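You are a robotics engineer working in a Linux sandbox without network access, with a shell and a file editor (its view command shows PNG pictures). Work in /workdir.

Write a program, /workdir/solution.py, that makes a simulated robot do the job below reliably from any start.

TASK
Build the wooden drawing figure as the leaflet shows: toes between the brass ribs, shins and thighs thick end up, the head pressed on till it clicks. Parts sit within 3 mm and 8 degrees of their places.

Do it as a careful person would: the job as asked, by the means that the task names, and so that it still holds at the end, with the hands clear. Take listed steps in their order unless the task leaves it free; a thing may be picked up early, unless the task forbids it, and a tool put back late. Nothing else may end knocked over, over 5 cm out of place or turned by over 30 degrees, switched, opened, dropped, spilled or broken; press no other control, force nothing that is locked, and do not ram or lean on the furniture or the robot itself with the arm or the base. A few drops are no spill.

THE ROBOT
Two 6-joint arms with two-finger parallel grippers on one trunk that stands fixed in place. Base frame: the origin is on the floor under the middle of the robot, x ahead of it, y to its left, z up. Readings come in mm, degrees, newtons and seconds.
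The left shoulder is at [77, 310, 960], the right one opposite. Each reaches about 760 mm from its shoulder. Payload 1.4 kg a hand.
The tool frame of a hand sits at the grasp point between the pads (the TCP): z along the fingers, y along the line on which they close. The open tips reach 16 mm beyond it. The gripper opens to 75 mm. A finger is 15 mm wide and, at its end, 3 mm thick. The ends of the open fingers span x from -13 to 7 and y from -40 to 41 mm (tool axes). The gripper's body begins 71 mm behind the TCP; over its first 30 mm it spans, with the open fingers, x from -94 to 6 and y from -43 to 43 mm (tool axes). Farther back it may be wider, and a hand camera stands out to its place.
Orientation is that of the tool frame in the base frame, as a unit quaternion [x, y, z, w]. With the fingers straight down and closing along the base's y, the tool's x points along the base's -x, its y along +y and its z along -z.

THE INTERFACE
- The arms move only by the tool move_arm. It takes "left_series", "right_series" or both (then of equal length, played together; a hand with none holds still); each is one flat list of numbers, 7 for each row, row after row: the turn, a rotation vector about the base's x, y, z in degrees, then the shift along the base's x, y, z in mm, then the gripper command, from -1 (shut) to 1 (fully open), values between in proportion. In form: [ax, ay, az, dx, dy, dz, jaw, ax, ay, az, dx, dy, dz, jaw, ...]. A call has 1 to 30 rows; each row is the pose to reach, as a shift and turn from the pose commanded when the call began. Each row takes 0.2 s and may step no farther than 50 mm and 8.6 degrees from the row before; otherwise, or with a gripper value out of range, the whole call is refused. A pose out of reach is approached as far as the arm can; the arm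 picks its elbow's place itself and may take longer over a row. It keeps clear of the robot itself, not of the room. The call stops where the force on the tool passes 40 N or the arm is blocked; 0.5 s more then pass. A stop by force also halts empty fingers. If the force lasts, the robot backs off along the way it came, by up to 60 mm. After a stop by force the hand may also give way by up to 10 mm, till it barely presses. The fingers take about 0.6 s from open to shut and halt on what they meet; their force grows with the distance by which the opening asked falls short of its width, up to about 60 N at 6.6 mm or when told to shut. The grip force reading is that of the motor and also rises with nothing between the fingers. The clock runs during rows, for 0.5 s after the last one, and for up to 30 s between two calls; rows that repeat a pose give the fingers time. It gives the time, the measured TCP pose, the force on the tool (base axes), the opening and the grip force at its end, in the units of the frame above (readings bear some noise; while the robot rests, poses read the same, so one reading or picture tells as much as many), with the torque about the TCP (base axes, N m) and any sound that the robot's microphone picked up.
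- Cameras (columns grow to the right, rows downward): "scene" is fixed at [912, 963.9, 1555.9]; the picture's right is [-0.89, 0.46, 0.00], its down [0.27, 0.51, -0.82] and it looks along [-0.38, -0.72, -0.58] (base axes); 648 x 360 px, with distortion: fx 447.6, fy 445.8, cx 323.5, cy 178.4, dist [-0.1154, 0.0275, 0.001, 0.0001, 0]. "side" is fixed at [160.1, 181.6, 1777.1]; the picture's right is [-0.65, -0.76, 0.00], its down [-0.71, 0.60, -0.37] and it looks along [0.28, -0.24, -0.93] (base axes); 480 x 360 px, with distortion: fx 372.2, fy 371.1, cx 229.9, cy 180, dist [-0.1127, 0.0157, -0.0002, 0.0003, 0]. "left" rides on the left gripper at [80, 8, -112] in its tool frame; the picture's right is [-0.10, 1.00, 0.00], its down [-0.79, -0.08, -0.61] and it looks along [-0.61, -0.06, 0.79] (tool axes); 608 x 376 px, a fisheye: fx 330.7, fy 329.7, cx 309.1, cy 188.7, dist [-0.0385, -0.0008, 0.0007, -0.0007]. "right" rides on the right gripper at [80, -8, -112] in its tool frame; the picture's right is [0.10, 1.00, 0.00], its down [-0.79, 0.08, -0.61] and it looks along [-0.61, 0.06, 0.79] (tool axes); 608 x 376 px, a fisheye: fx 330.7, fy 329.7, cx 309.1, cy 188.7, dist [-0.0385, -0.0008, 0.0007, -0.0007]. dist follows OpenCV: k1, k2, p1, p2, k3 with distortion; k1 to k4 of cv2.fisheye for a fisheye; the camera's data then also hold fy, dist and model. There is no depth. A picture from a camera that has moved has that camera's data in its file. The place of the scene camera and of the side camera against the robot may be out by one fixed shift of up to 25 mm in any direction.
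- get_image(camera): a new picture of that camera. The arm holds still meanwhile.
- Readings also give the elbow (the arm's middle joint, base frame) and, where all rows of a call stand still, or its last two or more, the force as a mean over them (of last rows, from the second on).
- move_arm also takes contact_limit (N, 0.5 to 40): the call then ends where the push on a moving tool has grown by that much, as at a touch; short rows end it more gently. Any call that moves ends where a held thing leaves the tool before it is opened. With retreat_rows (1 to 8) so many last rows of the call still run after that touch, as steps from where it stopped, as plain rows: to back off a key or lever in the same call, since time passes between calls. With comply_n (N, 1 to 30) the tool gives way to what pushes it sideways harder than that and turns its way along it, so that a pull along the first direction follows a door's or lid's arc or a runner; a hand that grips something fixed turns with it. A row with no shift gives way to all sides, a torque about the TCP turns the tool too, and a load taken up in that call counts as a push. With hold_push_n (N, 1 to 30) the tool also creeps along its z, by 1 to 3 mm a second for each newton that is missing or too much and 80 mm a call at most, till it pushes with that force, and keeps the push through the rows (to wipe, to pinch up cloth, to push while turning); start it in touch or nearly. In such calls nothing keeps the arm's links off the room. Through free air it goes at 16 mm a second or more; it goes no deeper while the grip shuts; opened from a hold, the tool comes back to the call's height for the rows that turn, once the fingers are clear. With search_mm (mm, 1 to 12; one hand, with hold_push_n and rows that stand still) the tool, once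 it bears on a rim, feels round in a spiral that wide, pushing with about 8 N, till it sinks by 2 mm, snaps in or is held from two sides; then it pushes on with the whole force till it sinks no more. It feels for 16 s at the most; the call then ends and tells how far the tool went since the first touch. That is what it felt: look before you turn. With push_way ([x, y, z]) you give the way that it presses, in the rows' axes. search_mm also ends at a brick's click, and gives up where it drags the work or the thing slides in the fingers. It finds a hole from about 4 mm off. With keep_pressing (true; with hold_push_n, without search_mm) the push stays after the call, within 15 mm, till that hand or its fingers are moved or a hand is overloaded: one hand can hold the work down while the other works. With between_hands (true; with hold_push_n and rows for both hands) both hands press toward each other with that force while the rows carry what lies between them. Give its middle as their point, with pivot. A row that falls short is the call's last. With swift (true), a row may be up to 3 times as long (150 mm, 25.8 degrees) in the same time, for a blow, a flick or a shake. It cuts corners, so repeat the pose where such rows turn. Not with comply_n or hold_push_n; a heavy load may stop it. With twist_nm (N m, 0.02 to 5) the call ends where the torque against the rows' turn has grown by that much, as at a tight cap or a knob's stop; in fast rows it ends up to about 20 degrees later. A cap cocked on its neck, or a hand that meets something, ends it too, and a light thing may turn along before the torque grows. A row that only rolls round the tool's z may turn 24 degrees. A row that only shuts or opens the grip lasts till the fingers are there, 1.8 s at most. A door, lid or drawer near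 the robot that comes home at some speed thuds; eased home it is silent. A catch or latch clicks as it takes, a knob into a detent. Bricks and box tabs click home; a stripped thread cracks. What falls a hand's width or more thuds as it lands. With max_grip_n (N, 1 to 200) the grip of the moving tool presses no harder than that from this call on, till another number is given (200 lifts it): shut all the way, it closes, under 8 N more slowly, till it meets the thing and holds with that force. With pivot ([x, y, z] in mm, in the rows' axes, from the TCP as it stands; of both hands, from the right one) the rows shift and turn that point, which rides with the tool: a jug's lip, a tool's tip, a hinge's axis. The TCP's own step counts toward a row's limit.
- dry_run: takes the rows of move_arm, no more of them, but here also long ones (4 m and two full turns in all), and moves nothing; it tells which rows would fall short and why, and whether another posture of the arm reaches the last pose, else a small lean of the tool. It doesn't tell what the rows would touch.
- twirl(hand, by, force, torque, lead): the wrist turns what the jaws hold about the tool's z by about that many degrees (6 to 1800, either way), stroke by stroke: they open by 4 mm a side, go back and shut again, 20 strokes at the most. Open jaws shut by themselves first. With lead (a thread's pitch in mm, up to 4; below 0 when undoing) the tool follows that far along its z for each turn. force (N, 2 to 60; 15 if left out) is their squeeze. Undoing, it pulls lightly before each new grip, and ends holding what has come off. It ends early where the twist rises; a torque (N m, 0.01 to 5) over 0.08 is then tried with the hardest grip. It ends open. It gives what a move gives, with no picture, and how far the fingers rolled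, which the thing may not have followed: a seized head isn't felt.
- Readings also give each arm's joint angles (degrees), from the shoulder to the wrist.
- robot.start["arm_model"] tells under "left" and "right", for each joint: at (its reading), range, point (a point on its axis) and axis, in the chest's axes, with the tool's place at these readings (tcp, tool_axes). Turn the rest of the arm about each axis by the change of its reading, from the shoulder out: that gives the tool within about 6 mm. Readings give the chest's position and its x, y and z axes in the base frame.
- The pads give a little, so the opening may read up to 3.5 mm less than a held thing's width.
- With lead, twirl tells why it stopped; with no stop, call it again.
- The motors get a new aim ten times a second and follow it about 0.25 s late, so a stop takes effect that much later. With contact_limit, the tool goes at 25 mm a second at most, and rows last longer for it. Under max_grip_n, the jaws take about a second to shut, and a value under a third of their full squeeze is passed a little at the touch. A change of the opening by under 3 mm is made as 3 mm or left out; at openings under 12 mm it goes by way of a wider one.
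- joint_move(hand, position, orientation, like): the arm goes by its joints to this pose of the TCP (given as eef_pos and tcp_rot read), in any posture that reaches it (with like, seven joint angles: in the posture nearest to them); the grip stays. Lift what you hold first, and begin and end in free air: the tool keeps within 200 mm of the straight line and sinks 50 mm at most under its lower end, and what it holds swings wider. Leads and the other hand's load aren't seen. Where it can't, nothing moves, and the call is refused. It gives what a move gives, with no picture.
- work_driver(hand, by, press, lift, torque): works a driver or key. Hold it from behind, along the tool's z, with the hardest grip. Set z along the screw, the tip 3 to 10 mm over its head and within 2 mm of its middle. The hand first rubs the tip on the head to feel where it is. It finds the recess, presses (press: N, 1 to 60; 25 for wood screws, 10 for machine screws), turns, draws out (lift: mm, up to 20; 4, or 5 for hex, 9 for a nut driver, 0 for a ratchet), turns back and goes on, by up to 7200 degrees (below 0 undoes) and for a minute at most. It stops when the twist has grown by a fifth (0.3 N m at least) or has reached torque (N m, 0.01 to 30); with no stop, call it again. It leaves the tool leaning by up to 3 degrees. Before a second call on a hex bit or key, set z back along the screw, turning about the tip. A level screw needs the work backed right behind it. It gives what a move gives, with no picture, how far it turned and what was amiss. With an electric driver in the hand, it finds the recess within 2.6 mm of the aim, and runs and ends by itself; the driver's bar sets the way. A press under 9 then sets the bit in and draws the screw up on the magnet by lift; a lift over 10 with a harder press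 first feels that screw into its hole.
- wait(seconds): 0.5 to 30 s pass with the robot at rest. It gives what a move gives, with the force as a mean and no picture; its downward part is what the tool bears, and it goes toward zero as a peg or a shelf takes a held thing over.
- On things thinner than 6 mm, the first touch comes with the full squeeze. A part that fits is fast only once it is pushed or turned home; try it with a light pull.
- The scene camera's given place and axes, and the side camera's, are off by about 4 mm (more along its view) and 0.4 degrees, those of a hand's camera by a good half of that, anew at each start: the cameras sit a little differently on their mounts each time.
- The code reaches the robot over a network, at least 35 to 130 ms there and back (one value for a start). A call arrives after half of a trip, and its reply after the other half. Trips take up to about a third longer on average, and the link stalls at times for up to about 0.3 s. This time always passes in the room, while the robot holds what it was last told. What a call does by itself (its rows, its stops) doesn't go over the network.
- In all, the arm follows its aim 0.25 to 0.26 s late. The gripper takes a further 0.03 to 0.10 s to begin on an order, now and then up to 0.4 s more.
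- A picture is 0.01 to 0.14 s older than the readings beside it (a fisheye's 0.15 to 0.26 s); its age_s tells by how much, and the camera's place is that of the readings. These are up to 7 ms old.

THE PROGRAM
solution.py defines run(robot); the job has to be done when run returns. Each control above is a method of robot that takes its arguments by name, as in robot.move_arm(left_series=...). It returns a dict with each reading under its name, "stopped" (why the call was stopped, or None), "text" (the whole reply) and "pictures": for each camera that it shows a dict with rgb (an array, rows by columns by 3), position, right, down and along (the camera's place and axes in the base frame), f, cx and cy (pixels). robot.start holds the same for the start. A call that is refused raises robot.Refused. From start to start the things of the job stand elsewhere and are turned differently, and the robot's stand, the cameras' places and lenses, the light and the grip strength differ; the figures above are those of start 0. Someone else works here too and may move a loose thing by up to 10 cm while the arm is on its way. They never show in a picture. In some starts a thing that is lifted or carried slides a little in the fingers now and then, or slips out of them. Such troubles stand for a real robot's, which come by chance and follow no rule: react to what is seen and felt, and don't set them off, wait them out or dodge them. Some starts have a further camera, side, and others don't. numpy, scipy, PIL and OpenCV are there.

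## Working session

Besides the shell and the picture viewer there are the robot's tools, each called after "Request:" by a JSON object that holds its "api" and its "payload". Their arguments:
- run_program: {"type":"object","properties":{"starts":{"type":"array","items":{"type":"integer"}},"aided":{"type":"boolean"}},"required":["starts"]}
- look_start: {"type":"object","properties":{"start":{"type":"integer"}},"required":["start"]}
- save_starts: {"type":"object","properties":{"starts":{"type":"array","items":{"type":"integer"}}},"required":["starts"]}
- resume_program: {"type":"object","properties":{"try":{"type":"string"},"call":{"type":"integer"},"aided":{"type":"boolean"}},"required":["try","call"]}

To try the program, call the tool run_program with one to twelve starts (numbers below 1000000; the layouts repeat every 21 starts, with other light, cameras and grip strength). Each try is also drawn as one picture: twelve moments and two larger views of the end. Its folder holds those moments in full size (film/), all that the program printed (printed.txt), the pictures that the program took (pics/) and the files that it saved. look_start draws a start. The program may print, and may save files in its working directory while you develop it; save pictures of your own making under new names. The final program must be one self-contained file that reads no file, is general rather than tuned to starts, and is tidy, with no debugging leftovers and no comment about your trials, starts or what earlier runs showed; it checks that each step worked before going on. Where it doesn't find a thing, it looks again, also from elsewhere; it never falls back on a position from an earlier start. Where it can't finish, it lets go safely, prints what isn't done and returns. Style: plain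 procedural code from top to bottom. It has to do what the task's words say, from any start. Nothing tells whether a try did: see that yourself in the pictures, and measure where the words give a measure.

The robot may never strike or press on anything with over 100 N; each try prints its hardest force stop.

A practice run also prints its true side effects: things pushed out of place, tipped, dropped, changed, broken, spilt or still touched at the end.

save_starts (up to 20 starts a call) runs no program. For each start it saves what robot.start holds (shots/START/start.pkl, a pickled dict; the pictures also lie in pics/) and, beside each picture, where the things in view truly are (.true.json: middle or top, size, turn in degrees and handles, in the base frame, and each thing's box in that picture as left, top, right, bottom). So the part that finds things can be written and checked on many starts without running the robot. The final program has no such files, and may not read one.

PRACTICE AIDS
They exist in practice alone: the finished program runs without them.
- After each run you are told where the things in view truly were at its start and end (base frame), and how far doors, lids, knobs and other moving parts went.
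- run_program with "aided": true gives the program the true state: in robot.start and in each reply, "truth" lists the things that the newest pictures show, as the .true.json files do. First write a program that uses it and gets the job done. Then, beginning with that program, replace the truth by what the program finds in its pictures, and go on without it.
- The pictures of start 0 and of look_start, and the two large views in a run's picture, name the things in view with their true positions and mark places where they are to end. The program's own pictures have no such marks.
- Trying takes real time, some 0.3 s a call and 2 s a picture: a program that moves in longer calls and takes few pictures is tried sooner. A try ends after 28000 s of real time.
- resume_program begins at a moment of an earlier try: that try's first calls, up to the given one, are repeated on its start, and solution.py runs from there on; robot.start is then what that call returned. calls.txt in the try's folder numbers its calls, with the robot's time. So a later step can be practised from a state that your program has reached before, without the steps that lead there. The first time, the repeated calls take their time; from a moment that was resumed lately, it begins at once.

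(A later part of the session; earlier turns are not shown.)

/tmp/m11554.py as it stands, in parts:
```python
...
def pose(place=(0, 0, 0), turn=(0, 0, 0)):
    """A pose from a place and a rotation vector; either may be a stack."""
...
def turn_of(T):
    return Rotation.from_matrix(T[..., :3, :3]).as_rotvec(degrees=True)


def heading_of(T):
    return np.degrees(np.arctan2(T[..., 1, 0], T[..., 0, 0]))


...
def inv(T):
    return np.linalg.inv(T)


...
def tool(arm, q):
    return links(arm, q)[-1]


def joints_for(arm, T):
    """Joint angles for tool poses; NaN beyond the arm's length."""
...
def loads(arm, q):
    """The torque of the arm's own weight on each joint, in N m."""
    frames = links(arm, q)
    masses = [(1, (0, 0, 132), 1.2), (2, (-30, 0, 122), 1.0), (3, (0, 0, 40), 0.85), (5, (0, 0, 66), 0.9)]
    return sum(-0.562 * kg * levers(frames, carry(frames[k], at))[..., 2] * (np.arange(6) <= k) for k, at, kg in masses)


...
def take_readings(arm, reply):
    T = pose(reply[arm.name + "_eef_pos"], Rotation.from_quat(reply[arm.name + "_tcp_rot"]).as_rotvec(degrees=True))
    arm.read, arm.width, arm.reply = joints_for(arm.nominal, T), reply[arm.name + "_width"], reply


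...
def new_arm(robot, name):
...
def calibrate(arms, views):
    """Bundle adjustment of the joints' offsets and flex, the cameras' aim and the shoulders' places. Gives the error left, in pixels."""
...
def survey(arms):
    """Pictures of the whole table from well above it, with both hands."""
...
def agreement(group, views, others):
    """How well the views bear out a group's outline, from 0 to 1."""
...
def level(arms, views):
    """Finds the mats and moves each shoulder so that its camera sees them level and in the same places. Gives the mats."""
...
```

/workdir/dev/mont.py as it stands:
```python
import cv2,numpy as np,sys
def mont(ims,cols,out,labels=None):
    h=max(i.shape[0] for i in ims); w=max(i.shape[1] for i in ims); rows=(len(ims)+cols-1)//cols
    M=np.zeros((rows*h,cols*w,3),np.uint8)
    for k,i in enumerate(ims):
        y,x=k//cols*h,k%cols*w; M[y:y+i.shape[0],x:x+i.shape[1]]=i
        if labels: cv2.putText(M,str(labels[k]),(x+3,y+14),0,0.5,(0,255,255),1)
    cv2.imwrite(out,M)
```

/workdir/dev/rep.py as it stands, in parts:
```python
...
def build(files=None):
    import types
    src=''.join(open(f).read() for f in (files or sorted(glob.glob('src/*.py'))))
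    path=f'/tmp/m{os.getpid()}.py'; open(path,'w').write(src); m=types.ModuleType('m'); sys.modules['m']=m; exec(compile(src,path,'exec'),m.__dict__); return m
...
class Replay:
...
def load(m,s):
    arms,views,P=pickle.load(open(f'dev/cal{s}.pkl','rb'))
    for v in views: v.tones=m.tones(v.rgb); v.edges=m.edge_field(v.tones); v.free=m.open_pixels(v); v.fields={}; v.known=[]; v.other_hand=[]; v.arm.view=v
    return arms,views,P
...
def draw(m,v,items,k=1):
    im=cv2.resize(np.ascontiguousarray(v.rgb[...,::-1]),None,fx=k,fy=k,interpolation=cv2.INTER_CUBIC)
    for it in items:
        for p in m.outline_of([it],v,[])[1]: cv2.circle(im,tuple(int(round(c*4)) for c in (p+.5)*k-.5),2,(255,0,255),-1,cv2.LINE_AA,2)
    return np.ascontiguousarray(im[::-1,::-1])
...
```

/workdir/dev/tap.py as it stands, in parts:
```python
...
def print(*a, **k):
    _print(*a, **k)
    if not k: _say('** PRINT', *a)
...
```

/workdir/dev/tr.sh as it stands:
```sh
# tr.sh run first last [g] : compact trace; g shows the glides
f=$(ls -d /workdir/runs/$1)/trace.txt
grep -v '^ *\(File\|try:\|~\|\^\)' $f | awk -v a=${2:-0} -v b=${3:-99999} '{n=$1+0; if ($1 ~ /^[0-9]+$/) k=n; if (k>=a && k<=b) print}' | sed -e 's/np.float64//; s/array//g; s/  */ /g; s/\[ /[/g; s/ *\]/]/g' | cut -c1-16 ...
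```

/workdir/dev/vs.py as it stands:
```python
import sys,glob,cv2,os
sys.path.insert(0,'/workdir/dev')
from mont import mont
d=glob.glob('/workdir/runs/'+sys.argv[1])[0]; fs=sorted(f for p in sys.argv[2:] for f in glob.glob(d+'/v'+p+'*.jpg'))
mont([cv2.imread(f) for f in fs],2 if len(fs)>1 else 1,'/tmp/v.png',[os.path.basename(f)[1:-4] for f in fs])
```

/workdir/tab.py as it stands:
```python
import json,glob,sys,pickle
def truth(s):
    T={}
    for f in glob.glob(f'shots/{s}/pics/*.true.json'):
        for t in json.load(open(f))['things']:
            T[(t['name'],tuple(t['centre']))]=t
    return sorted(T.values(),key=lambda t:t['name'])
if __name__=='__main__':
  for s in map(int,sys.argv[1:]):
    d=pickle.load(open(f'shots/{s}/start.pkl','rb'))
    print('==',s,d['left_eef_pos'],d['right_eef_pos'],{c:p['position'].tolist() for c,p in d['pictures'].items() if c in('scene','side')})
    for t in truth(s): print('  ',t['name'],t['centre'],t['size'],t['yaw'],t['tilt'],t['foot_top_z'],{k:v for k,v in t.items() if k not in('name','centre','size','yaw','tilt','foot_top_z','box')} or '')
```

Request:
{"api": "run_program", "payload": {"starts": [5,7,11,15,16]}}

```text
start 5: the program ran to its end; ended at 338 s after 161 calls; force stops 0; side effects: none; picture: runs/030_start5/film.png
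truly, at the start (base frame, mm): figure stand middle [449.0, -69.0, 817.0], turned -87.0 degrees; wooden foot middle [350.0, 44.0, 738.0], turned -57.0 degrees; wooden foot middle [330.0, -33.0, 738.0], turned 12.0 degrees; wooden shin middle [419.0, 150.0, 759.0], turned -91.0 degrees; wooden shin middle [492.0, 268.0, 759.0], turned -91.0 degrees; small joint ball middle [335.0, -102.0, 736.0], turned -149.0 degrees; small joint ball middle [568.0, 216.0, 745.0], turned 140.0 degrees; wooden thigh middle [571.0, 141.0, 766.0], turned 92.0 degrees; wooden thigh middle [420.0, 210.0, 766.0], turned -91.0 degrees; small joint ball middle [474.0, 362.0, 736.0], turned -114.0 degrees; small joint ball middle [564.0, 68.0, 745.0], turned -27.0 degrees; wooden pelvis middle [607.0, -193.0, 781.0], turned -95.0 degrees; large waist ball middle [319.0, -318.0, 738.0], turned -152.0 degrees; wooden chest middle [404.0, -245.0, 768.0], turned -70.0 degrees; wooden arm middle [540.0, -383.0, 811.0], turned -90.0 degrees; wooden arm middle [540.0, -328.0, 811.0], turned 90.0 degrees
truly, at the end (base frame, mm): figure stand middle [449.0, -69.0, 817.0], turned -87.0 degrees; wooden foot middle [350.0, 44.0, 738.0], turned -57.0 degrees; wooden foot middle [330.0, -33.0, 738.0], turned 12.0 degrees; wooden shin middle [419.0, 150.0, 759.0], turned -91.0 degrees; wooden shin middle [492.0, 268.0, 759.0], turned -91.0 degrees; small joint ball middle [335.0, -102.0, 736.0], turned -149.0 degrees; small joint ball middle [568.0, 216.0, 745.0], turned 140.0 degrees; wooden thigh middle [571.0, 141.0, 766.0], turned 92.0 degrees; wooden thigh middle [420.0, 210.0, 766.0], turned -91.0 degrees; small joint ball middle [474.0, 362.0, 736.0], turned -114.0 degrees; small joint ball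 middle [564.0, 68.0, 745.0], turned -27.0 degrees; wooden pelvis middle [607.0, -193.0, 781.0], turned -94.0 degrees; large waist ball middle [319.0, -318.0, 738.0], turned -152.0 degrees; wooden chest middle [405.0, -248.0, 768.0], turned -73.0 degrees; wooden arm middle [533.0, -393.0, 811.0], turned -93.0 degrees; wooden arm middle [538.0, -336.0, 811.0], turned 79.0 degrees
all last):
  File "solution.py", line 1885, in run
    try: _run(TAP)
         ~~~~^^^^^
  File "solution.py", line 1913, in _run
    item = [i for i in world.loose if i.kind == "arm"][n // 2 % 2]
           ~~~~~~~~~~~~~~~~~~~~~~~~~~~~~~~~~~~~~~~~~~~^^^^^^^^^^^^
IndexError: list index out of range

start 7: the program ran to its end; ended at 716 s after 362 calls; force stops 0; side effects: none; picture: runs/030_start7/film.png
truly, at the start (base frame, mm): figure stand middle [548.0, -24.0, 817.0], turned -74.0 degrees; wooden foot middle [540.0, 420.0, 738.0], turned 108.0 degrees; wooden foot middle [619.0, 366.0, 738.0], turned 63.0 degrees; wooden shin middle [478.0, 171.0, 759.0], turned -90.0 degrees; wooden shin middle [548.0, 291.0, 759.0], turned -90.0 degrees; small joint ball middle [396.0, 297.0, 736.0], turned -39.0 degrees; small joint ball middle [412.0, 32.0, 736.0], turned -106.0 degrees; wooden thigh middle [599.0, 180.0, 766.0], turned 54.0 degrees; wooden thigh middle [466.0, 243.0, 766.0], turned -40.0 degrees; small joint ball middle [381.0, 219.0, 736.0], turned -12.0 degrees; small joint ball middle [548.0, 247.0, 745.0], turned 158.0 degrees; wooden pelvis middle [547.0, -306.0, 790.0], turned 40.0 degrees; large waist ball middle [391.0, -217.0, 738.0], turned 84.0 degrees; wooden chest middle [508.0, -208.0, 768.0], turned -16.0 degrees; wooden arm middle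 [608.0, -350.0, 811.0], turned -86.0 degrees; wooden arm middle [604.0, -295.0, 811.0], turned 94.0 degrees
truly, at the end (base frame, mm): figure stand middle [562.0, -75.0, 817.0], turned -72.0 degrees; wooden foot middle [540.0, 420.0, 738.0], turned 108.0 degrees; wooden foot middle [619.0, 366.0, 738.0], turned 63.0 degrees; wooden shin middle [478.0, 171.0, 759.0], turned -90.0 degrees; wooden shin middle [548.0, 291.0, 759.0], turned -90.0 degrees; small joint ball middle [396.0, 297.0, 736.0], turned -39.0 degrees; small joint ball middle [412.0, 32.0, 736.0], turned -106.0 degrees; wooden thigh middle [599.0, 180.0, 766.0], turned 54.0 degrees; wooden thigh middle [466.0, 243.0, 766.0], turned -40.0 degrees; small joint ball middle [381.0, 219.0, 736.0], turned -12.0 degrees; small joint ball middle [548.0, 247.0, 745.0], turned 158.0 degrees; wooden pelvis middle [546.0, -306.0, 790.0], turned 40.0 degrees; large waist ball middle [391.0, -217.0, 738.0], turned 84.0 degrees; wooden chest middle [507.0, -206.0, 768.0], turned -25.0 degrees; wooden arm middle [609.0, -349.0, 811.0], turned -86.0 degrees; wooden arm middle [604.0, -295.0, 811.0], turned 94.0 degrees

start 11: the program ran to its end; ended at 670 s after 296 calls; force stops 0; side effects: none; picture: runs/030_start11/film.png
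truly, at the start (base frame, mm): figure stand middle [482.0, -18.0, 817.0], turned 14.0 degrees; wooden foot middle [284.0, -4.0, 738.0], turned 73.0 degrees; wooden foot middle [382.0, 102.0, 747.0], turned 168.0 degrees; wooden shin middle [368.0, 197.0, 759.0], turned 70.0 degrees; wooden shin middle [446.0, 304.0, 759.0], turned -85.0 degrees; small joint ball middle [291.0, 316.0, 736.0], turned 56.0 degrees; small joint ball middle [512.0, 101.0, 745.0], turned 156.0 degrees; wooden thigh middle [525.0, 190.0, 766.0], turned -85.0 degrees; wooden thigh middle [381.0, 238.0, 766.0], turned -85.0 degrees; small joint ball middle [386.0, 382.0, 736.0], turned 5.0 degrees; small joint ball middle [262.0, 258.0, 736.0], turned 14.0 degrees; wooden pelvis middle [378.0, -245.0, 790.0], turned -163.0 degrees; large waist ball middle [276.0, -272.0, 738.0], turned 163.0 degrees; wooden chest middle [414.0, -487.0, 759.0], turned 161.0 degrees; wooden arm middle [501.0, -318.0, 811.0], turned -89.0 degrees; wooden arm middle [499.0, -264.0, 811.0], turned 91.0 degrees
truly, at the end (base frame, mm): figure stand middle [482.0, -18.0, 817.0], turned 14.0 degrees; wooden foot middle [284.0, -4.0, 738.0], turned 73.0 degrees; wooden foot middle [382.0, 102.0, 747.0], turned 168.0 degrees; wooden shin middle [368.0, 197.0, 759.0], turned 70.0 degrees; wooden shin middle [446.0, 304.0, 759.0], turned -85.0 degrees; small joint ball middle [291.0, 316.0, 736.0], turned 56.0 degrees; small joint ball middle [512.0, 101.0, 745.0], turned 156.0 degrees; wooden thigh middle [525.0, 190.0, 766.0], turned -85.0 degrees; wooden thigh middle [381.0, 238.0, 766.0], turned -85.0 degrees; small joint ball middle [386.0, 382.0, 736.0], turned 5.0 degrees; small joint ball middle [262.0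, 258.0, 736.0], turned 14.0 degrees; wooden pelvis middle [377.0, -243.0, 790.0], turned -164.0 degrees; large waist ball middle [276.0, -272.0, 738.0], turned 163.0 degrees; wooden chest middle [414.0, -487.0, 759.0], turned 161.0 degrees; wooden arm middle [499.0, -316.0, 811.0], turned -89.0 degrees; wooden arm middle [498.0, -262.0, 811.0], turned 91.0 degrees

start 15: the program ran to its end; ended at 679 s after 339 calls; force stops 0; side effects: none; picture: runs/030_start15/film.png
truly, at the start (base frame, mm): figure stand middle [494.0, -53.0, 817.0], turned -176.0 degrees; wooden foot middle [373.0, -110.0, 738.0], turned 170.0 degrees; wooden foot middle [466.0, 324.0, 738.0], turned -44.0 degrees; wooden shin middle [460.0, 135.0, 759.0], turned -90.0 degrees; wooden shin middle [530.0, 255.0, 759.0], turned -90.0 degrees; small joint ball middle [516.0, 330.0, 736.0], turned -24.0 degrees; small joint ball middle [382.0, 62.0, 736.0], turned 138.0 degrees; wooden thigh middle [591.0, 126.0, 766.0], turned -137.0 degrees; wooden thigh middle [460.0, 195.0, 766.0], turned -90.0 degrees; small joint ball middle [624.0, 337.0, 736.0], turned -138.0 degrees; small joint ball middle [375.0, 287.0, 736.0], turned -36.0 degrees; wooden pelvis middle [450.0, -312.0, 790.0], turned 89.0 degrees; large waist ball middle [435.0, -182.0, 738.0], turned 56.0 degrees; wooden chest middle [618.0, -503.0, 759.0], turned 72.0 degrees; wooden arm middle [590.0, -383.0, 811.0], turned -90.0 degrees; wooden arm middle [590.0, -328.0, 811.0], turned 90.0 degrees
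truly, at the end (base frame, mm): figure stand middle [494.0, -53.0, 817.0], turned -176.0 degrees; wooden foot middle [373.0, -110.0, 738.0], turned 170.0 degrees; wooden foot middle [466.0, 324.0, 738.0], turned -44.0 degrees; wooden shin middle [460.0, 135.0, 759.0], turned -90.0 degrees; wooden shin middle [530.0, 255.0, 759.0], turned -90.0 degrees; small joint ball middle [516.0, 330.0, 736.0], turned -24.0 degrees; small joint ball middle [382.0, 62.0, 736.0], turned 138.0 degrees; wooden thigh middle [591.0, 126.0, 766.0], turned -137.0 degrees; wooden thigh middle [460.0, 195.0, 766.0], turned -90.0 degrees; small joint ball middle [624.0, 337.0, 736.0], turned -138.0 degrees; small joint ball middle [375.0, 287.0, 736.0], turned -36.0 degrees; wooden pelvis middle [450.0, -306.0, 790.0], turned 89.0 degrees; large waist ball middle [436.0, -177.0, 738.0], turned 58.0 degrees; wooden chest middle [618.0, -503.0, 759.0], turned 72.0 degrees; wooden arm middle [590.0, -376.0, 811.0], turned -90.0 degrees; wooden arm middle [590.0, -321.0, 811.0], turned 90.0 degrees

start 16: the program ran to its end; ended at 715 s after 335 calls; force stops 0; side effects: none; picture: runs/030_start16/film.png
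truly, at the start (base frame, mm): figure stand middle [504.0, -40.0, 817.0], turned 2.0 degrees; wooden foot middle [269.0, 273.0, 738.0], turned -24.0 degrees; wooden foot middle [554.0, 94.0, 738.0], turned -156.0 degrees; wooden shin middle [347.0, 182.0, 759.0], turned -89.0 degrees; wooden shin middle [416.0, 303.0, 759.0], turned -89.0 degrees; small joint ball middle [397.0, 92.0, 745.0], turned 54.0 degrees; small joint ball middle [423.0, 386.0, 736.0], turned -9.0 degrees; wooden thigh middle [487.0, 183.0, 766.0], turned -89.0 degrees; wooden thigh middle [346.0, 242.0, 766.0], turned -89.0 degrees; small joint ball middle [442.0, 223.0, 745.0], turned -168.0 degrees; small joint ball middle [552.0, 214.0, 736.0], turned -102.0 degrees; wooden pelvis middle [266.0, -275.0, 781.0], turned -166.0 degrees; large waist ball middle [435.0, -447.0, 747.0], turned -8.0 degrees; wooden chest middle [377.0, -234.0, 768.0], turned -23.0 degrees; wooden arm middle [520.0, -372.0, 811.0], turned -83.0 degrees; wooden arm middle [514.0, -318.0, 811.0], turned 97.0 degrees
truly, at the end (base frame, mm): figure stand middle [504.0, -40.0, 817.0], turned 2.0 degrees; wooden foot middle [269.0, 273.0, 738.0], turned -24.0 degrees; wooden foot middle [554.0, 94.0, 738.0], turned -156.0 degrees; wooden shin middle [347.0, 182.0, 759.0], turned -89.0 degrees; wooden shin middle [416.0, 303.0, 759.0], turned -89.0 degrees; small joint ball middle [397.0, 92.0, 745.0], turned 54.0 degrees; small joint ball middle [423.0, 386.0, 736.0], turned -9.0 degrees; wooden thigh middle [487.0, 183.0, 766.0], turned -89.0 degrees; wooden thigh middle [346.0, 242.0, 766.0], turned -89.0 degrees; small joint ball middle [442.0, 223.0, 745.0], turned -168.0 degrees; small joint ball middle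 [552.0, 214.0, 736.0], turned -102.0 degrees; wooden pelvis middle [266.0, -275.0, 781.0], turned -166.0 degrees; large waist ball middle [440.0, -449.0, 747.0], turned -7.0 degrees; wooden chest middle [379.0, -237.0, 768.0], turned -21.0 degrees; wooden arm middle [524.0, -373.0, 811.0], turned -83.0 degrees; wooden arm middle [517.0, -319.0, 811.0], turned 97.0 degrees
```

```bash
cd /workdir; for s in 5 7 11 15 16; do echo start $s; grep -h "RESULT\|take arm right\|take arm left\|!!" runs/030_start$s/trace.txt | sed -e 's/  */ /g; s/\[ /[/g; s/ *\]/]/g; s/RESULT//; s/take arm//; s/stop 0 cost//' | awk '/right|left/{printf "%s ", substr($0,1,42); next} {$1=""; print}' | cut -c1-190; done
```

```text
start 5
 96  right pitch 51>48 w 21.6  3.2 seat [4  111  right pitch 51>48 w 21.6  3.2 seat [  False pitch 52 width 19.8 [-0.5 0.1 1.3] [-0.4 0.4 -2.] [0. 0.1 0.1] [2. -1.4 -0.5] [-0.5 0.4 -0.6]
 134  right pitch 27>30 w 21.6  3.3 seat [  True pitch 26 width 19.8 [-0. -1.3 -0.4] [-3.1 -3.8 -4.4] [-0.9 0.6 0.3] [-4.5 2.3 -4.9] [-3.7 -5.4 0.3]
start 7
 96  right pitch 68>66 w 12.9  6.5 seat [5  True pitch 68 width 12.3 [0.7 0.4 0.8] [-0.3 0.1 -0.7] [0.2 -0. 0.1] [2.9 1.5 -2.8] [-0.7 1. 0.1]
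 124  right pitch 68>66 w 12.9  6.5 seat [  False pitch 68 width 12.3 [0.2 -0.1 -0.6] [0.6 0.6 -0.1] [0.1 0.2 0.2] [0. -0.5 -3.2] [0. -0.2 0.5]
 145  right pitch 74>72 w 12.9  5.5 seat [  True pitch 74 width 12.3 [-0.3 -0. -1.2] [-0.6 0.5 -1.9] [-0.1 0.2 -0.1] [3.5 -2.5 -2.8] [0.4 -1.1 -0.2]
 165  right pitch 74>72 w 12.9  5.5 seat [  False pitch 74 width 12.3 [-0. 0.2 -0.4] [-0.1 0.2 -2.1] [0.1 0.4 0.] [-1. 0. -3.] [-0.5 0.3 0.1]
 186  right pitch 74>72 w 12.9  8.3 seat [  True pitch 74 width 12.0 [-0.4 -0.7 -0.4] [-0.6 -0.3 -3.1] [-0.1 0.2 0.] [1.5 0. -3.8] [0.3 0.2 0.8]
 206  right pitch 74>72 w 12.9  8.3 seat [  False pitch 74 width 12.3 [-0.2 0.5 -0.5] [-0.9 0.1 -2.5] [0.1 0.5 0.2] [3.1 1.2 -2.5] [-0.3 0.4 0.9]
 230  right pitch 80>78 w 12.9  6.0 seat [  True pitch 80 width 12.3 [-0.2 -0. 0.7] [-0.4 0.1 -4.7] [0.1 0.6 -0.1] [2.2 -2. -3.9] [-0.3 -1.3 0.1]
 250  right pitch 80>78 w 12.9  6.0 seat [  False pitch 80 width 12.3 [-0. 0.4 -0.2] [-2.6 0.1 -8.5] [0.6 1.8 -0.4] [4.6 -0.8 -4.2] [-0.7 0.1 0.5]
 270  right pitch 80>78 w 12.9  7.8 seat [  True pitch 80 width 12.3 [-0.4 -0.1 -0.3] [-0.7 0.2 0.3] [0. -0.3 0.2] [2.5 1.7 -4.2] [0.1 0.8 0.3]
 299  right pitch 80>78 w 12.9  7.8 seat [  False pitch 80 width 12.0 [-0.2 -0. -0.3] [-0.1 -0.1 1.] [0.1 -0.1 0.4] [2.6 1.3 -2.7] [-0.2 1. -0.1]
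 325  right pitch 81>78 w 12.9  6.3 seat [  True pitch 80 width 12.3 [0.2 -0.3 2.5] [0. 0.6 -5.] [-0.2 0.3 -0.2] [2.8 -2.2 -2.9] [-0.1 -0.9 0.1]
 348  right pitch 81>78 w 12.9  6.3 seat [  False pitch 81 width 12.3 [0.2 0.5 -0.1] [-0. -0.2 -1.7] [0.2 0.4 -0.] [3.6 -1.6 -3.3] [0.4 0.5 0.7]
start 11
 95  left pitch 76>72 w 16.8  1.1 seat [41  109  left pitch 76>72 w 16.8  1.1 seat [4  123  right pitch 28>24 w 16.8  1.7 seat [  140  right pitch 28>24 w 16.8  1.7 seat [  False pitch 27 wi
 161  left pitch 76>72 w 16.8  1.7 seat [4  175  left pitch 76>72 w 16.8  1.7 seat [4  189  right pitch 45>42 w 16.8  1.2 seat [  True pitch 44 width 14.6 [0.3 0.3 -0.8] [-3.2 -1.3 -6.4] [-1
 209  right pitch 45>42 w 16.8  1.2 seat [  False pitch 45 width 14.7 [-0.9 -0.5 0.2] [-1.1 -0.5 -7.3] [-0.3 0.5 0.] [0.7 -0.3 -4.5] [-0.5 -1. 0.1]
 232  left pitch 76>72 w 16.8  2.2 seat [4  246  left pitch 76>72 w 16.8  2.2 seat [4  260  right pitch 24>24 w 21.6  1.9 seat [  True pitch 24 width 19.7 [-0.1 -0. 0.8] [0.3 0.7 -1.3] [0.1 
 281  right pitch 24>24 w 21.6  1.9 seat [  False pitch 24 width 19.7 [0.3 -0.1 1.5] [-0.3 0.1 -1.9] [0.1 0.1 -0.3] [0.6 1.6 -1.7] [-0.4 -0.1 2.]
start 15
 95  right pitch 52>48 w 21.6  2.4 seat [4  True pitch 52 width 19.8 [-0.1 -0.7 -0.4] [-2.3 2.5 -7.7] [0.8 1. 0.1] [-0.9 -0.5 -4.9] [-2.2 2.2 -0.5]
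 118  right pitch 52>48 w 21.6  2.4 seat [  False pitch 52 width 19.8 [0. 0.4 0.9] [0.2 0.2 -0.6] [0.1 0.3 -0.1] [-1.2 -0.6 -2.3] [-0.1 0.5 7.8]
 138  right pitch 63>60 w 21.6  3.5 seat [  True pitch 63 width 19.8 [-0.2 0.2 -0.4] [-2.8 -0.5 -7.6] [-0.5 1.2 -0.1] [-2.3 1.4 -4.2] [-0.7 -1.2 0.4]
 158  right pitch 63>60 w 21.6  3.5 seat [  False pitch 64 width 19.8 [-1.2 -0.8 -0.3] [-1.2 -1.4 -3.9] [-0.6 0.5 -0.] [0.6 1.7 -4.] [-0.1 0.8 0.3]
 179  right pitch 63>60 w 21.6  3.4 seat [  True pitch 64 width 19.8 [-0.4 0. 0.6] [-0.4 -0.1 -3.] [0.4 0.1 -0.1] [0.1 -0.7 -2.8] [-0.4 0.5 0.2]
 199  right pitch 63>60 w 21.6  3.4 seat [  False pitch 64 width 19.8 [0.2 -0.1 0.3] [-0.1 0.1 -3.1] [0.1 -0.3 0.2] [-0.3 -0.1 -2.7] [0.4 0.2 2.5]
 221  right pitch 33>36 w 21.6  4.9 seat [  True pitch 33 width 19.8 [-0.1 0.5 -1.9] [-2.3 1.4 -6.1] [0.4 0.7 -0.1] [-3.5 -0.8 -4.] [-1.9 3.2 0.6]
 242  right pitch 33>36 w 21.6  4.9 seat [  False pitch 33 width 19.8 [0.2 0.1 -0.1] [-0.2 0.1 -1.4] [0. 0.1 0.1] [-0.7 0.1 -2.1] [-0.2 -0.1 2.9]
 263  right pitch 46>42 w 21.6  4.6 seat [  True pitch 46 width 19.8 [-0.3 -0.5 -2.] [-3. 0.6 -6.8] [0.4 1. 0.1] [-2.1 -0.7 -4.3] [-2.2 2. -1.9]
 283  right pitch 46>42 w 21.6  4.6 seat [  False pitch 46 width 19.8 [-1.1 0.9 -0.2] [-2.7 1.2 -5.6] [0.5 0.8 -0.1] [-5.2 -1.4 -4.8] [-1.6 1. 1.5]
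 304  right pitch 65>60 w 21.6  4.1 seat [  True pitch 65 width 19.8 [0.1 0.4 -1.7] [-3.2 -1.9 -7.4] [-0.6 1.8 -0.2] [-9.2 4.4 -4.5] [-1.8 -2.2 -0.4]
 325  right pitch 65>60 w 21.6  4.1 seat [  False pitch 65 width 19.8 [0. -0.4 3.7] [-0.5 -0.1 -2.3] [-0.1 0.3 -0.2] [0.1 0.1 -2.3] [-0.2 -0. 3.3]
start 16
 95  right pitch 44>48 w 21.6  2.0 seat [5  True pitch 44 width 19.6 [-0.1 0.4 2.5] [-0.5 0.2 -0.2] [0.2 -0.1 0.2] [-2.2 -0.7 -2.5] [0.1 -0.8 -0.1]
 117  right pitch 44>48 w 21.6  2.0 seat [  False pitch 44 width 19.6 [-0.5 -0.1 0.1] [-0.7 -0.1 -0.5] [-0.1 0.1 -0.] [0. 0. -2.7] [-0.9 -0.2 0.2]
 138  right pitch 40>36 w 16.8  1.5 seat [  True pitch 40 width 18.5 [0. -0.2 -0.6] [-0.7 -0.1 -1.5] [-0.2 0.3 0.1] [0.9 -0.3 -3.2] [-0.7 0.5 0.1]
 158  right pitch 40>36 w 16.8  1.5 seat [  False pitch 40 width 14.4 [-0.8 0.2 1.8] [-0.1 0.2 -1.2] [-0.1 0.3 0.1] [-0.7 -0.8 -2.2] [-0.3 0.3 0.1]
 182  right pitch 43>48 w 21.6  2.4 seat [  True pitch 43 width 20.0 [-0.3 0.5 0.1] [-0.1 0.2 -1.1] [-0.1 0.1 0.2] [0.5 -0.1 -2.1] [0.1 -0.6 0.3]
 204  right pitch 43>48 w 21.6  2.4 seat [  False pitch 43 width 20.0 [-0.1 -0.2 0.5] [-0.1 -0.2 -2.3] [-0. 0.1 -0.2] [-0.2 -0.3 -2.1] [0.1 0.1 0.9]
 225  right pitch 46>42 w 16.8  1.7 seat [  True pitch 46 width 14.4 [-0.1 0.4 1.] [0.2 1.7 0.9] [0.6 0.1 0.] [1. 1.1 -2.] [0.4 1.8 0.]
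 246  right pitch 46>42 w 16.8  1.7 seat [  False pitch 46 width 14.4 [-0.6 -0. -1.2] [0.3 2.4 -6.3] [0.8 0.1 -0.2] [-3.3 -1. -4.9] [2.9 2.9 1.1]
 268  right pitch 62>66 w 21.6  4.9 seat [  True pitch 62 width 20.0 [-0.6 0.5 0.1] [0.2 0.2 -0.5] [0.1 0. 0.1] [1.2 0.3 -1.3] [0.2 0.1 1.7]
 289  right pitch 62>66 w 21.6  4.9 seat [  False pitch 63 width 20.0 [-0.2 -0.1 -0.2] [-0.1 0.3 0.4] [0. -0. 0.] [-0.4 0.5 -3.4] [-0.1 0.4 0.6]
 310  right pitch 64>60 w 21.6  3.3 seat [  321  right pitch 64>60 w 21.6  3.3 seat [  False pitch 64 width 19.6 [0.2 -0.3 -1.2] [-0. 0.1 0.3] [0.1 -0.2 0.] [0.2 -1. -2.2] [0.2 0. 3.]
```

```bash
cd /workdir; sh dev/tr.sh 030_start11 89 140 g; sh dev/tr.sh 030_start5 89 165 g; sh dev/tr.sh 030_start16 305 322 g; python3 - <<'E'
import pickle,numpy as np
for run,a,b in (('030_start11',98,141),('030_start5',98,112)):
    L=pickle.load(open(f'/workdir/runs/{run}/log.pkl','rb'))
    print(run,[(i,r['left_width'],r['right_width']) for i,(n,k,r) in enumerate(L) if a<i<b and 'max_grip_n' in k])
E
python3 dev/vs.py 030_start11 0095 0099 0123 012
```

```text
 89 find_stand stand conf 0.59 [473.9 -17.1 715.1] tilt 0.8 hd 14.1 [51, 63, 66, 53, 50, 58, 61, 58, 67, 67, 58, 0, 49, 52] [100. -132.]
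 89 find_stand stand conf 0.04 [0. 0. 0.] tilt 0.0 hd 0.0 [0, 0, 0, 0, 0, 0, 3, 0, 0, 0, 7, 4, 0, 0] [100. -132.]
 89 STOCK 28 [473.9 -17.1 715.1] 14 [('arm', 495, -256, 0), ('arm', 496, -324, 0), ('ball', 398, 384, 10), ('ball', 528, 103, 2), ('ball', 374, -482, 0), ('ball', 66
 95 examine arm conf 0.51 [494.9 -269.9 841.6] tilt 4.5 hd 91.2 [51, 50] 
 95 take arm left pitch 76>72 w 16.8 stop 0 cost 1.1 seat [416.3 -32.4 942.1]
 101 take arm conf 0.14 [495.3 -269.9 841.3] tilt 4.5 hd 92.1 [14] 
 101 the arm has moved
 109 examine arm conf 0.53 [494.9 -270.6 842.] tilt 4.6 hd 90.8 [51, 55] 
 109 take arm left pitch 76>72 w 16.8 stop 0 cost 1.1 seat [416.3 -32.4 942.1]
 115 take arm conf 0.13 [495.2 -270.7 842.] tilt 4.6 hd 91.0 [13] 
 115 the arm has moved
 123 examine arm conf 0.54 [496. -308.9 841.8] tilt 3.8 hd -89.1 [53, 54] 
 123 take arm right pitch 28>24 w 16.8 stop 0 cost 1.7 seat [417.4 -32.1 951.1]
 127 take arm conf 0.58 [496.1 -308.5 841.4] tilt 3.8 hd -89.1 [58] 
     | 862 [-0.7 -0.9 -3.9] | 858 [2.3 -0.3 -0.8] | 854 [1.2 0.8 1.5] | 849 [-0.4 1.1 1.1]
 133 the arm can't be lifted with this grip
     | 889 [-1.1 0.4 -0.6]
 140 examine arm conf 0.51 [496.2 -308.6 843.7] tilt 4.0 hd -93.3 [48, 53] 
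 140 take arm right pitch 28>24 w 16.8 stop 0 cost 1.7 seat [417.4 -32.1 951.1]
 89 find_stand stand conf 0.59 [450.4 -62.8 727.2] tilt 0.2 hd -85.3 [57, 63, 50, 11, 61, 65, 61, 0, 58, 66, 54, 0, 50, 51] [-174. 77.]
 89 find_stand stand conf 0.05 [0. 0. 0.] tilt 0.0 hd 0.0 [0, 0, 0, 0, 0, 0, 5, 0, 0, 0, 2, 6, 0, 0] [-174. 77.]
 89 STOCK 28 [450.4 -62.8 727.2] -85 [('arm', 546, -382, 0), ('arm', 545, -314, 0), ('ball', 565, 77, 19), ('ball', 567, 226, 16), ('ball', 470, 370, 11), ('ball', 3
 96 examine arm conf 0.58 [547.3 -367.4 852.2] tilt 3.9 hd -88.2 [59, 57] 
 96 take arm right pitch 51>48 w 21.6 stop 0 cost 3.2 seat [450.5 -110.8 968.1]
 100 take arm conf 0.51 [547.4 -367.6 852.2] tilt 3.9 hd -88.5 [51] 
     | 878 [1.3 -0.2 -0.6] | 874 [0.7 0.5 0.4] | 870 [-1.4 -0.1 0.1] | 865 [-2.2 0.2 -8.1]
 104 the hand met something beside the arm
     | 905 [0.2 -0.7 2.9]
 111 examine arm conf 0.56 [545.5 -369.9 853.4] tilt 5.8 hd -94.6 [54, 58] 
 111 take arm right pitch 51>48 w 21.6 stop 0 cost 3.2 seat [450.5 -110.8 968.1]
 116 take arm conf 0.56 [545.3 -369.6 853.4] tilt 5.7 hd -92.3 [56] 
     | 880 [-0.5 -0.3 -1.] | 876 [-1.4 0.2 -0.4] | 872 [-1.5 0.2 -4.8] | 867 [0.7 -0.4 1.8] | 870 [-0.5 0.1 1.3] | 879 [-0.4 0.4 -2.] | 869 [-0.5 0.4 -0.6]
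 124 RESULT False pitch 52 width 19.8 [-0.5 0.1 1.3] [-0.4 0.4 -2.] [0. 0.1 0.1] [2. -1.4 -0.5] [-0.5 0.4 -0.6]
 125 the arm can't be lifted with this grip
     | 907 [-0.5 0.7 0.3]
 134 examine arm conf 0.62 [545.5 -331.8 853.4] tilt 3.5 hd 89.6 [57, 67] 
 134 take arm right pitch 27>30 w 21.6 stop 0 cost 3.3 seat [444.6 -26.8 970.1]
 139 take arm conf 0.52 [545.5 -331.6 853.] tilt 3.5 hd 89.1 [52] 
     | 881 [0.6 -0.3 1.9] | 877 [0.2 -0.2 -0.8] | 873 [0.3 -0.1 -0.] | 868 [0.4 -0.7 1.1] | 868 [-0. -1.3 -0.4] | 876 [-3.1 -3.8 -4.4] | 866 [-3.7 -5.4 0.3]
 147 RESULT True pitch 26 width 19.8 [-0. -1.3 -0.4] [-3.1 -3.8 -4.4] [-0.9 0.6 0.3] [-4.5 2.3 -4.9] [-3.7 -5.4 0.3]
 148 the arm can't be lifted with this grip
     | 908 [-0.9 4.2 -5.9]
 156 examine arm conf 0.24 [544.7 -325.9 857.1] tilt 10.0 hd 93.4 [26, 20] 
 156 the arm isn't where it was
 162 examine arm conf 0.20 [542.4 -363. 851.2] tilt 5.9 hd -96.4 [15, 25] 
 162 the arm isn't where it was
 162 Traceback (most recent call last):
 item = [i for i in world.loose if i.kind == "arm"][n // 2 % 2]
IndexError: list index out of range

 162 ** PRINT all last):
 item = [i for i in world.loose if i.kind == "arm"][n // 2 % 2]
IndexError: list index out of range

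 162 mem 466
 162 real 209 cpu 43 {'photograph': 1, 'search': 15, 'fit': 2, 'agreement': 0, 'take_stock': 22, 'first_look': 32, 'route': 5, 'look': 6, 'plan_move': 3, 'glide': 0,
 310 examine arm conf 0.38 [514.9 -322.1 847.2] tilt 4.7 hd 85.0 [30, 45] 
 310 take arm right pitch 64>60 w 21.6 stop 0 cost 3.3 seat [455.8 -42.2 961.6]
 314 take arm conf 0.28 [514.5 -321.9 847.2] tilt 4.7 hd 84.6 [28] 
 314 the arm has moved
 321 examine arm conf 0.37 [516.8 -320.6 847.7] tilt 5.1 hd 85.3 [44, 29] 
 321 take arm right pitch 64>60 w 21.6 stop 0 cost 3.3 seat [455.8 -42.2 961.6]
030_start11 [(131, 28.4, 19.0)]
030_start5 []
```

View /tmp/v.png

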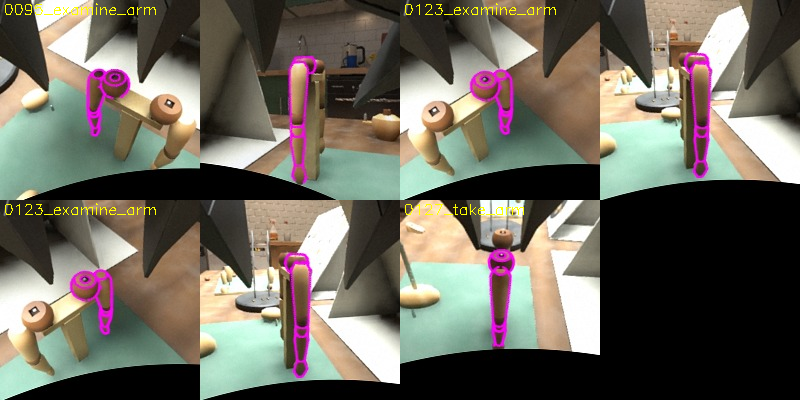

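```bash
cd /workdir; python3 dev/vs.py 030_start11 0101 0115; cat > dev/j1.py <<'E'
from rep import *
m=build(); from scipy.spatial.transform import Rotation as R
def joints(run,a,b,side):
    L=Replay(run).log; arm=m.new_arm(type('r',(),{'start':L[0][2]})(),side); cmd=m.tool(arm.nominal,arm.read)
    for i,(n,k,r) in enumerate(L[:b]):
        if n=='move_arm' and side+'_series' in k:
            rows=np.reshape(k[side+'_series'],(-1,7)); P=m.pose(cmd[:3,3]+rows[:,3:6],rows[:,:3])@m.pose((0,0,0),m.turn_of(cmd)); q0=m.joints_for(arm.nominal,cmd); cmd=P[-1]; before=arm.read
            m.take_readings(arm,r); Q=m.joints_for(arm.nominal,P)
            if i>=a: print(i,len(rows),'d aim',Q[-1]-q0,'d read',arm.read-before,'lead',Q[-1]-arm.read,'z %.1f'%r[side+'_eef_pos'][2])
    print('q',arm.read,'load',m.loads(arm,arm.read))
joints(sys.argv[1],int(sys.argv[2]),int(sys.argv[3]),sys.argv[4])
E
python3 dev/j1.py 030_start5 96 105 right | sed 's/  */ /g'; python3 dev/j1.py 030_start5 114 124 right | sed 's/  */ /g';  python3 dev/j1.py 029_start5 896 902 right | sed 's/  */ /g'
```

```text
96 7 d aim [-0. 0. 0. 0. -0. 0.] d read [ 0.25 0.01 0.07 -0.34 0.57 0.59] lead [ 0.15 0.87 0.14 0.81 0.41 -0.04] z 862.5
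97 30 d aim [ -18.14 14.04 -30.32 32.99 -80.15 -138.73] d read [ -17.71 14.49 -30.4 33.81 -79.07 -138.52] lead [-0.28 0.42 0.22 -0.01 -0.67 -0.25] z 906.7
100 10 d aim [-0.13 -1.32 9.89 -8.8 -0. 0. ] d read [-0.12 -1.91 9.9 -8.78 0.07 -0.13] lead [-0.29 1.01 0.21 -0.04 -0.75 -0.12] z 878.5
101 5 d aim [-0.12 0.32 0.31 -0. -0.28 0. ] d read [-0.01 0.45 -0.06 0.13 -0.21 -0.05] lead [-0.4 0.89 0.57 -0.16 -0.82 -0.07] z 875.6
102 5 d aim [-0.11 0. 0.98 -1.08 0. 0. ] d read [-0.17 0.11 0.78 -0.37 -0.01 0.04] lead [-0.34 0.77 0.78 -0.87 -0.81 -0.11] z 871.4
103 5 d aim [-0. 0.13 0.94 -1.53 -0. 0. ] d read [-0.06 0.19 2.78 -3.1 -0.24 0.03] lead [-0.28 0.71 -1.06 0.7 -0.57 -0.14] z 858.2
104 10 d aim [ 0. -3.42 -7.93 9.86 0. 0. ] d read [-0.05 -1.68 -8.51 9.86 -0.02 0.01] lead [-0.23 -1.02 -0.48 0.69 -0.55 -0.15] z 909.0
q [-21.48 52.21 52.01 77.81 -51.87 -87.15] load [ 0. 12.37 5.51 -0.05 0.46 -0. ]
116 11 d aim [-0. -0.9 8.97 -6.97 -0. -0. ] d read [-0. -1.67 9.81 -8.19 0.24 0.2 ] lead [ 0.22 1.46 -0.89 0.56 0.31 0.06] z 879.9
117 5 d aim [ 0. 0.53 -0.31 0.59 -0. 0. ] d read [ 0.03 0.51 -0.2 0.27 0.04 0.1 ] lead [ 0.19 1.48 -0.99 0.88 0.27 -0.04] z 876.7
118 5 d aim [ 0. 0.14 1.69 -2.16 0. 0. ] d read [ 0.01 0.65 0.7 -1.01 0.06 0.02] lead [ 0.19 0.98 -0. -0.28 0.21 -0.06] z 868.3
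119 4 d aim [ 0. -2.43 0.45 -0.73 -1.13 0. ] d read [ 0. -0.21 0.03 -0.52 -0.22 -0.2 ] lead [ 0.18 -1.24 0.41 -0.49 -0.7 0.13] z 870.1
120 7 d aim [ 0. 0. -0. 0. 0. 0.] d read [ 0.03 -0.54 1. -0.46 -0.26 0.24] lead [ 0.15 -0.71 -0.58 -0.03 -0.44 -0.11] z 870.6
121 4 d aim [ 0. -0. -0.3 1.11 0. 0. ] d read [-0. -0.01 -0.62 0.87 0.02 -0.12] lead [ 0.15 -0.7 -0.26 0.21 -0.46 0.01] z 873.4
122 6 d aim [ 0. -0.38 -1.18 1.3 0. -0. ] d read [ 0.04 -0.16 -0.89 1. -0. 0.07] lead [ 0.11 -0.92 -0.54 0.52 -0.46 -0.06] z 878.6
123 6 d aim [-0. 1.99 2.41 -2.91 -0. -0. ] d read [-0.03 -0.07 2.11 -2.27 -0.08 -0.03] lead [ 0.14 1.14 -0.25 -0.12 -0.38 -0.02] z 870.0
q [-21.14 55.13 55.49 71.28 -51.82 -86.85] load [ 0. 12.6 5.48 -0.04 0.46 0. ]
896 6 d aim [ 0.45 2.95 -5.28 6.21 2. -2.19] d read [ 0.51 2.09 -4.6 4.98 1.06 -1.15] lead [ 3.53 7.5 -0.88 -7.86 -6.82 -4.13] z 1000.9
897 8 d aim [-0.04 1.96 0.67 -0.99 -0.1 0.01] d read [ 0.06 0.3 2.35 -2.24 0.09 -0.21] lead [ 3.43 9.16 -2.56 -6.61 -7.01 -3.91] z 988.2
898 5 d aim [-0.01 0.49 -0.12 0.07 -0.03 0. ] d read [-0.01 0.71 -0.14 0.09 -0.01 0. ] lead [ 3.43 8.94 -2.54 -6.64 -7.02 -3.91] z 983.8
899 5 d aim [ 0.05 -2.08 1.95 -1.94 0.13 -0.01] d read [ 0.04 -0.4 1.31 -1.6 0.02 0.03] lead [ 3.44 7.26 -1.9 -6.98 -6.92 -3.96] z 981.2
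900 7 d aim [-0.68 2.02 1.06 -1.2 -0.1 0.09] d read [-0.31 0.09 1.87 -1.64 0.05 0.08] lead [ 3.07 9.18 -2.71 -6.54 -7.06 -3.95] z 972.0
q [ 14.85 19.74 88.45 46.92 -37.44 -48.01] load [ 0. 9.09 6.16 0.61 0.32 -0. ]
```

View /tmp/v.png

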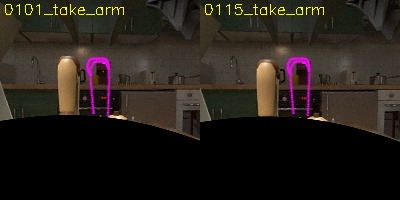

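```bash
cd /workdir; python3 - <<'E'
import re
s=open('dev/j1.py').read()
s=s.replace("    print('q'","            if i==b-2 and len(sys.argv)>5: print(Q-q0); print(r['text'][-900:])\n    print('q'")
open('dev/j1.py','w').write(s)
E
python3 dev/j1.py 030_start5 102 105 right v | sed 's/  */ /g'; cat > dev/c1.py <<'E'
from rep import *
m=build()
for run in sys.argv[1:]:
    R=Replay(run); s=int(run.split('start')[1]); arms=[m.new_arm(R,n) for n in('left','right')]; V=m.survey(arms); err=m.calibrate(arms,V)
    print(run,'err %.2f'%err,[a.offsets for a in arms]); B=[a.base.copy() for a in arms]; print(' shift',[(a.base-a.nominal.base)[:3,3] for a in arms])
    pickle.dump((arms,V),open(f'/tmp/cal_{run}.pkl','wb')) if False else None
    mats=m.level(arms,V)
    print(' level',[((a.base-b)[:3,3],m.turn_of(a.base@m.inv(b))) for a,b in zip(arms,B)]); print(' mats',[(x.T[:3,3],round(m.heading_of(x.T),1)) for x in mats],[[round(m.agreement([x],[v for v in V if v.arm is a],[]),2) for a in arms] for x in mats])
    ims=[draw(m,v,mats) for v in V[2:26:3]]; mont([cv2.resize(i,None,fx=.66,fy=.66,interpolation=cv2.INTER_AREA) for i in ims],3,'/tmp/v.png')
E
python3 dev/c1.py 030_start11
```

```text
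102 5 d aim [-0.11 0. 0.98 -1.08 0. 0. ] d read [-0.17 0.11 0.78 -0.37 -0.01 0.04] lead [-0.34 0.77 0.78 -0.87 -0.81 -0.11] z 871.4
103 5 d aim [-0. 0.13 0.94 -1.53 -0. 0. ] d read [-0.06 0.19 2.78 -3.1 -0.24 0.03] lead [-0.28 0.71 -1.06 0.7 -0.57 -0.14] z 858.2
[[ 0. -0.23 -0.24 0.27 0. 0. ]
 [ 0. 0.06 0.48 -0.77 0. 0. ]
 [-0. 0.13 0.94 -1.53 -0. 0. ]
 [-0. 0.13 0.94 -1.53 -0. 0. ]
 [-0. 0.13 0.94 -1.53 -0. 0. ]]
clock: 207.8
left_eef_pos: [251.1, 506.1, 997.9]
left_tcp_rot: [-0.461, 0.879, 0.024, 0.116]
left_force: [1.0, 0.2, 1.7]
left_mean force: [0.85, 1.51, 0.16]
left_ft_torque: [-0.01, 0.08, -0.03]
left_width: 75.0
left_finger_force: 0.1
left_joint angles: [-49.6, -0.8, 0.0, 100.6, 66.8, 87.6, 6.1]
left_elbow: [70.1, 312.2, 1224.0]
right_eef_pos: [535.4, -375.8, 858.2]
right_tcp_rot: [-0.48, 0.76, 0.27, 0.344]
right_force: [0.3, 0.2, -0.2]
right_mean force: [3.5, -1.28, 0.42]
right_ft_torque: [-0.04, 0.04, 0.0]
right_width: 33.8
right_finger_force: 0.0
right_joint angles: [-21.5, 53.9, 0.0, 60.4, 68.2, 38.2, -87.2]
right_elbow: [276.8, -385.3, 1115.3]
right joints allow a turn about the tool's z of: [210.0, -30.0]
chest position: [-0.0, -0.0, 960.0]
chest axes: [[1.0, 0.0, 0.0], [0.0, 1.0, 0.0], [0.0, 0.0, 1.0]]
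104 10 d aim [ 0. -3.42 -7.93 9.86 0. 0. ] d read [-0.05 -1.68 -8.51 9.86 -0.02 0.01] lead [-0.23 -1.02 -0.48 0.69 -0.55 -0.15] z 909.0
q [-21.48 52.21 52.01 77.81 -51.87 -87.15] load [ 0. 12.37 5.51 -0.05 0.46 -0. ]
030_start11 err 0.25 [array([ 0.57,  0.1 , -0.55, -2.83, -0.1 ,  2.52]), array([ 0.1 ,  0.46,  0.94, -1.19,  0.34, -1.93])]
 shift [array([0.18, 3.1 , 0.35]), array([-0.73, -0.03,  0.34])]
 level [(array([ -1.43,  -7.69, -12.12]), array([ 0.05, -0.66,  0.29])), (array([-2.62, -0.27, -4.6 ]), array([-0.38, -0.53,  0.5 ]))]
 mats [(array([ 432.48, -264.2 ,  716.83]), np.float64(91.4)), (array([467.1 , 216.1 , 716.83]), np.float64(95.2))] [[np.float64(0.38), np.float64(0.61)], [np.float64(0.66), np.float64(0.31)]]
```

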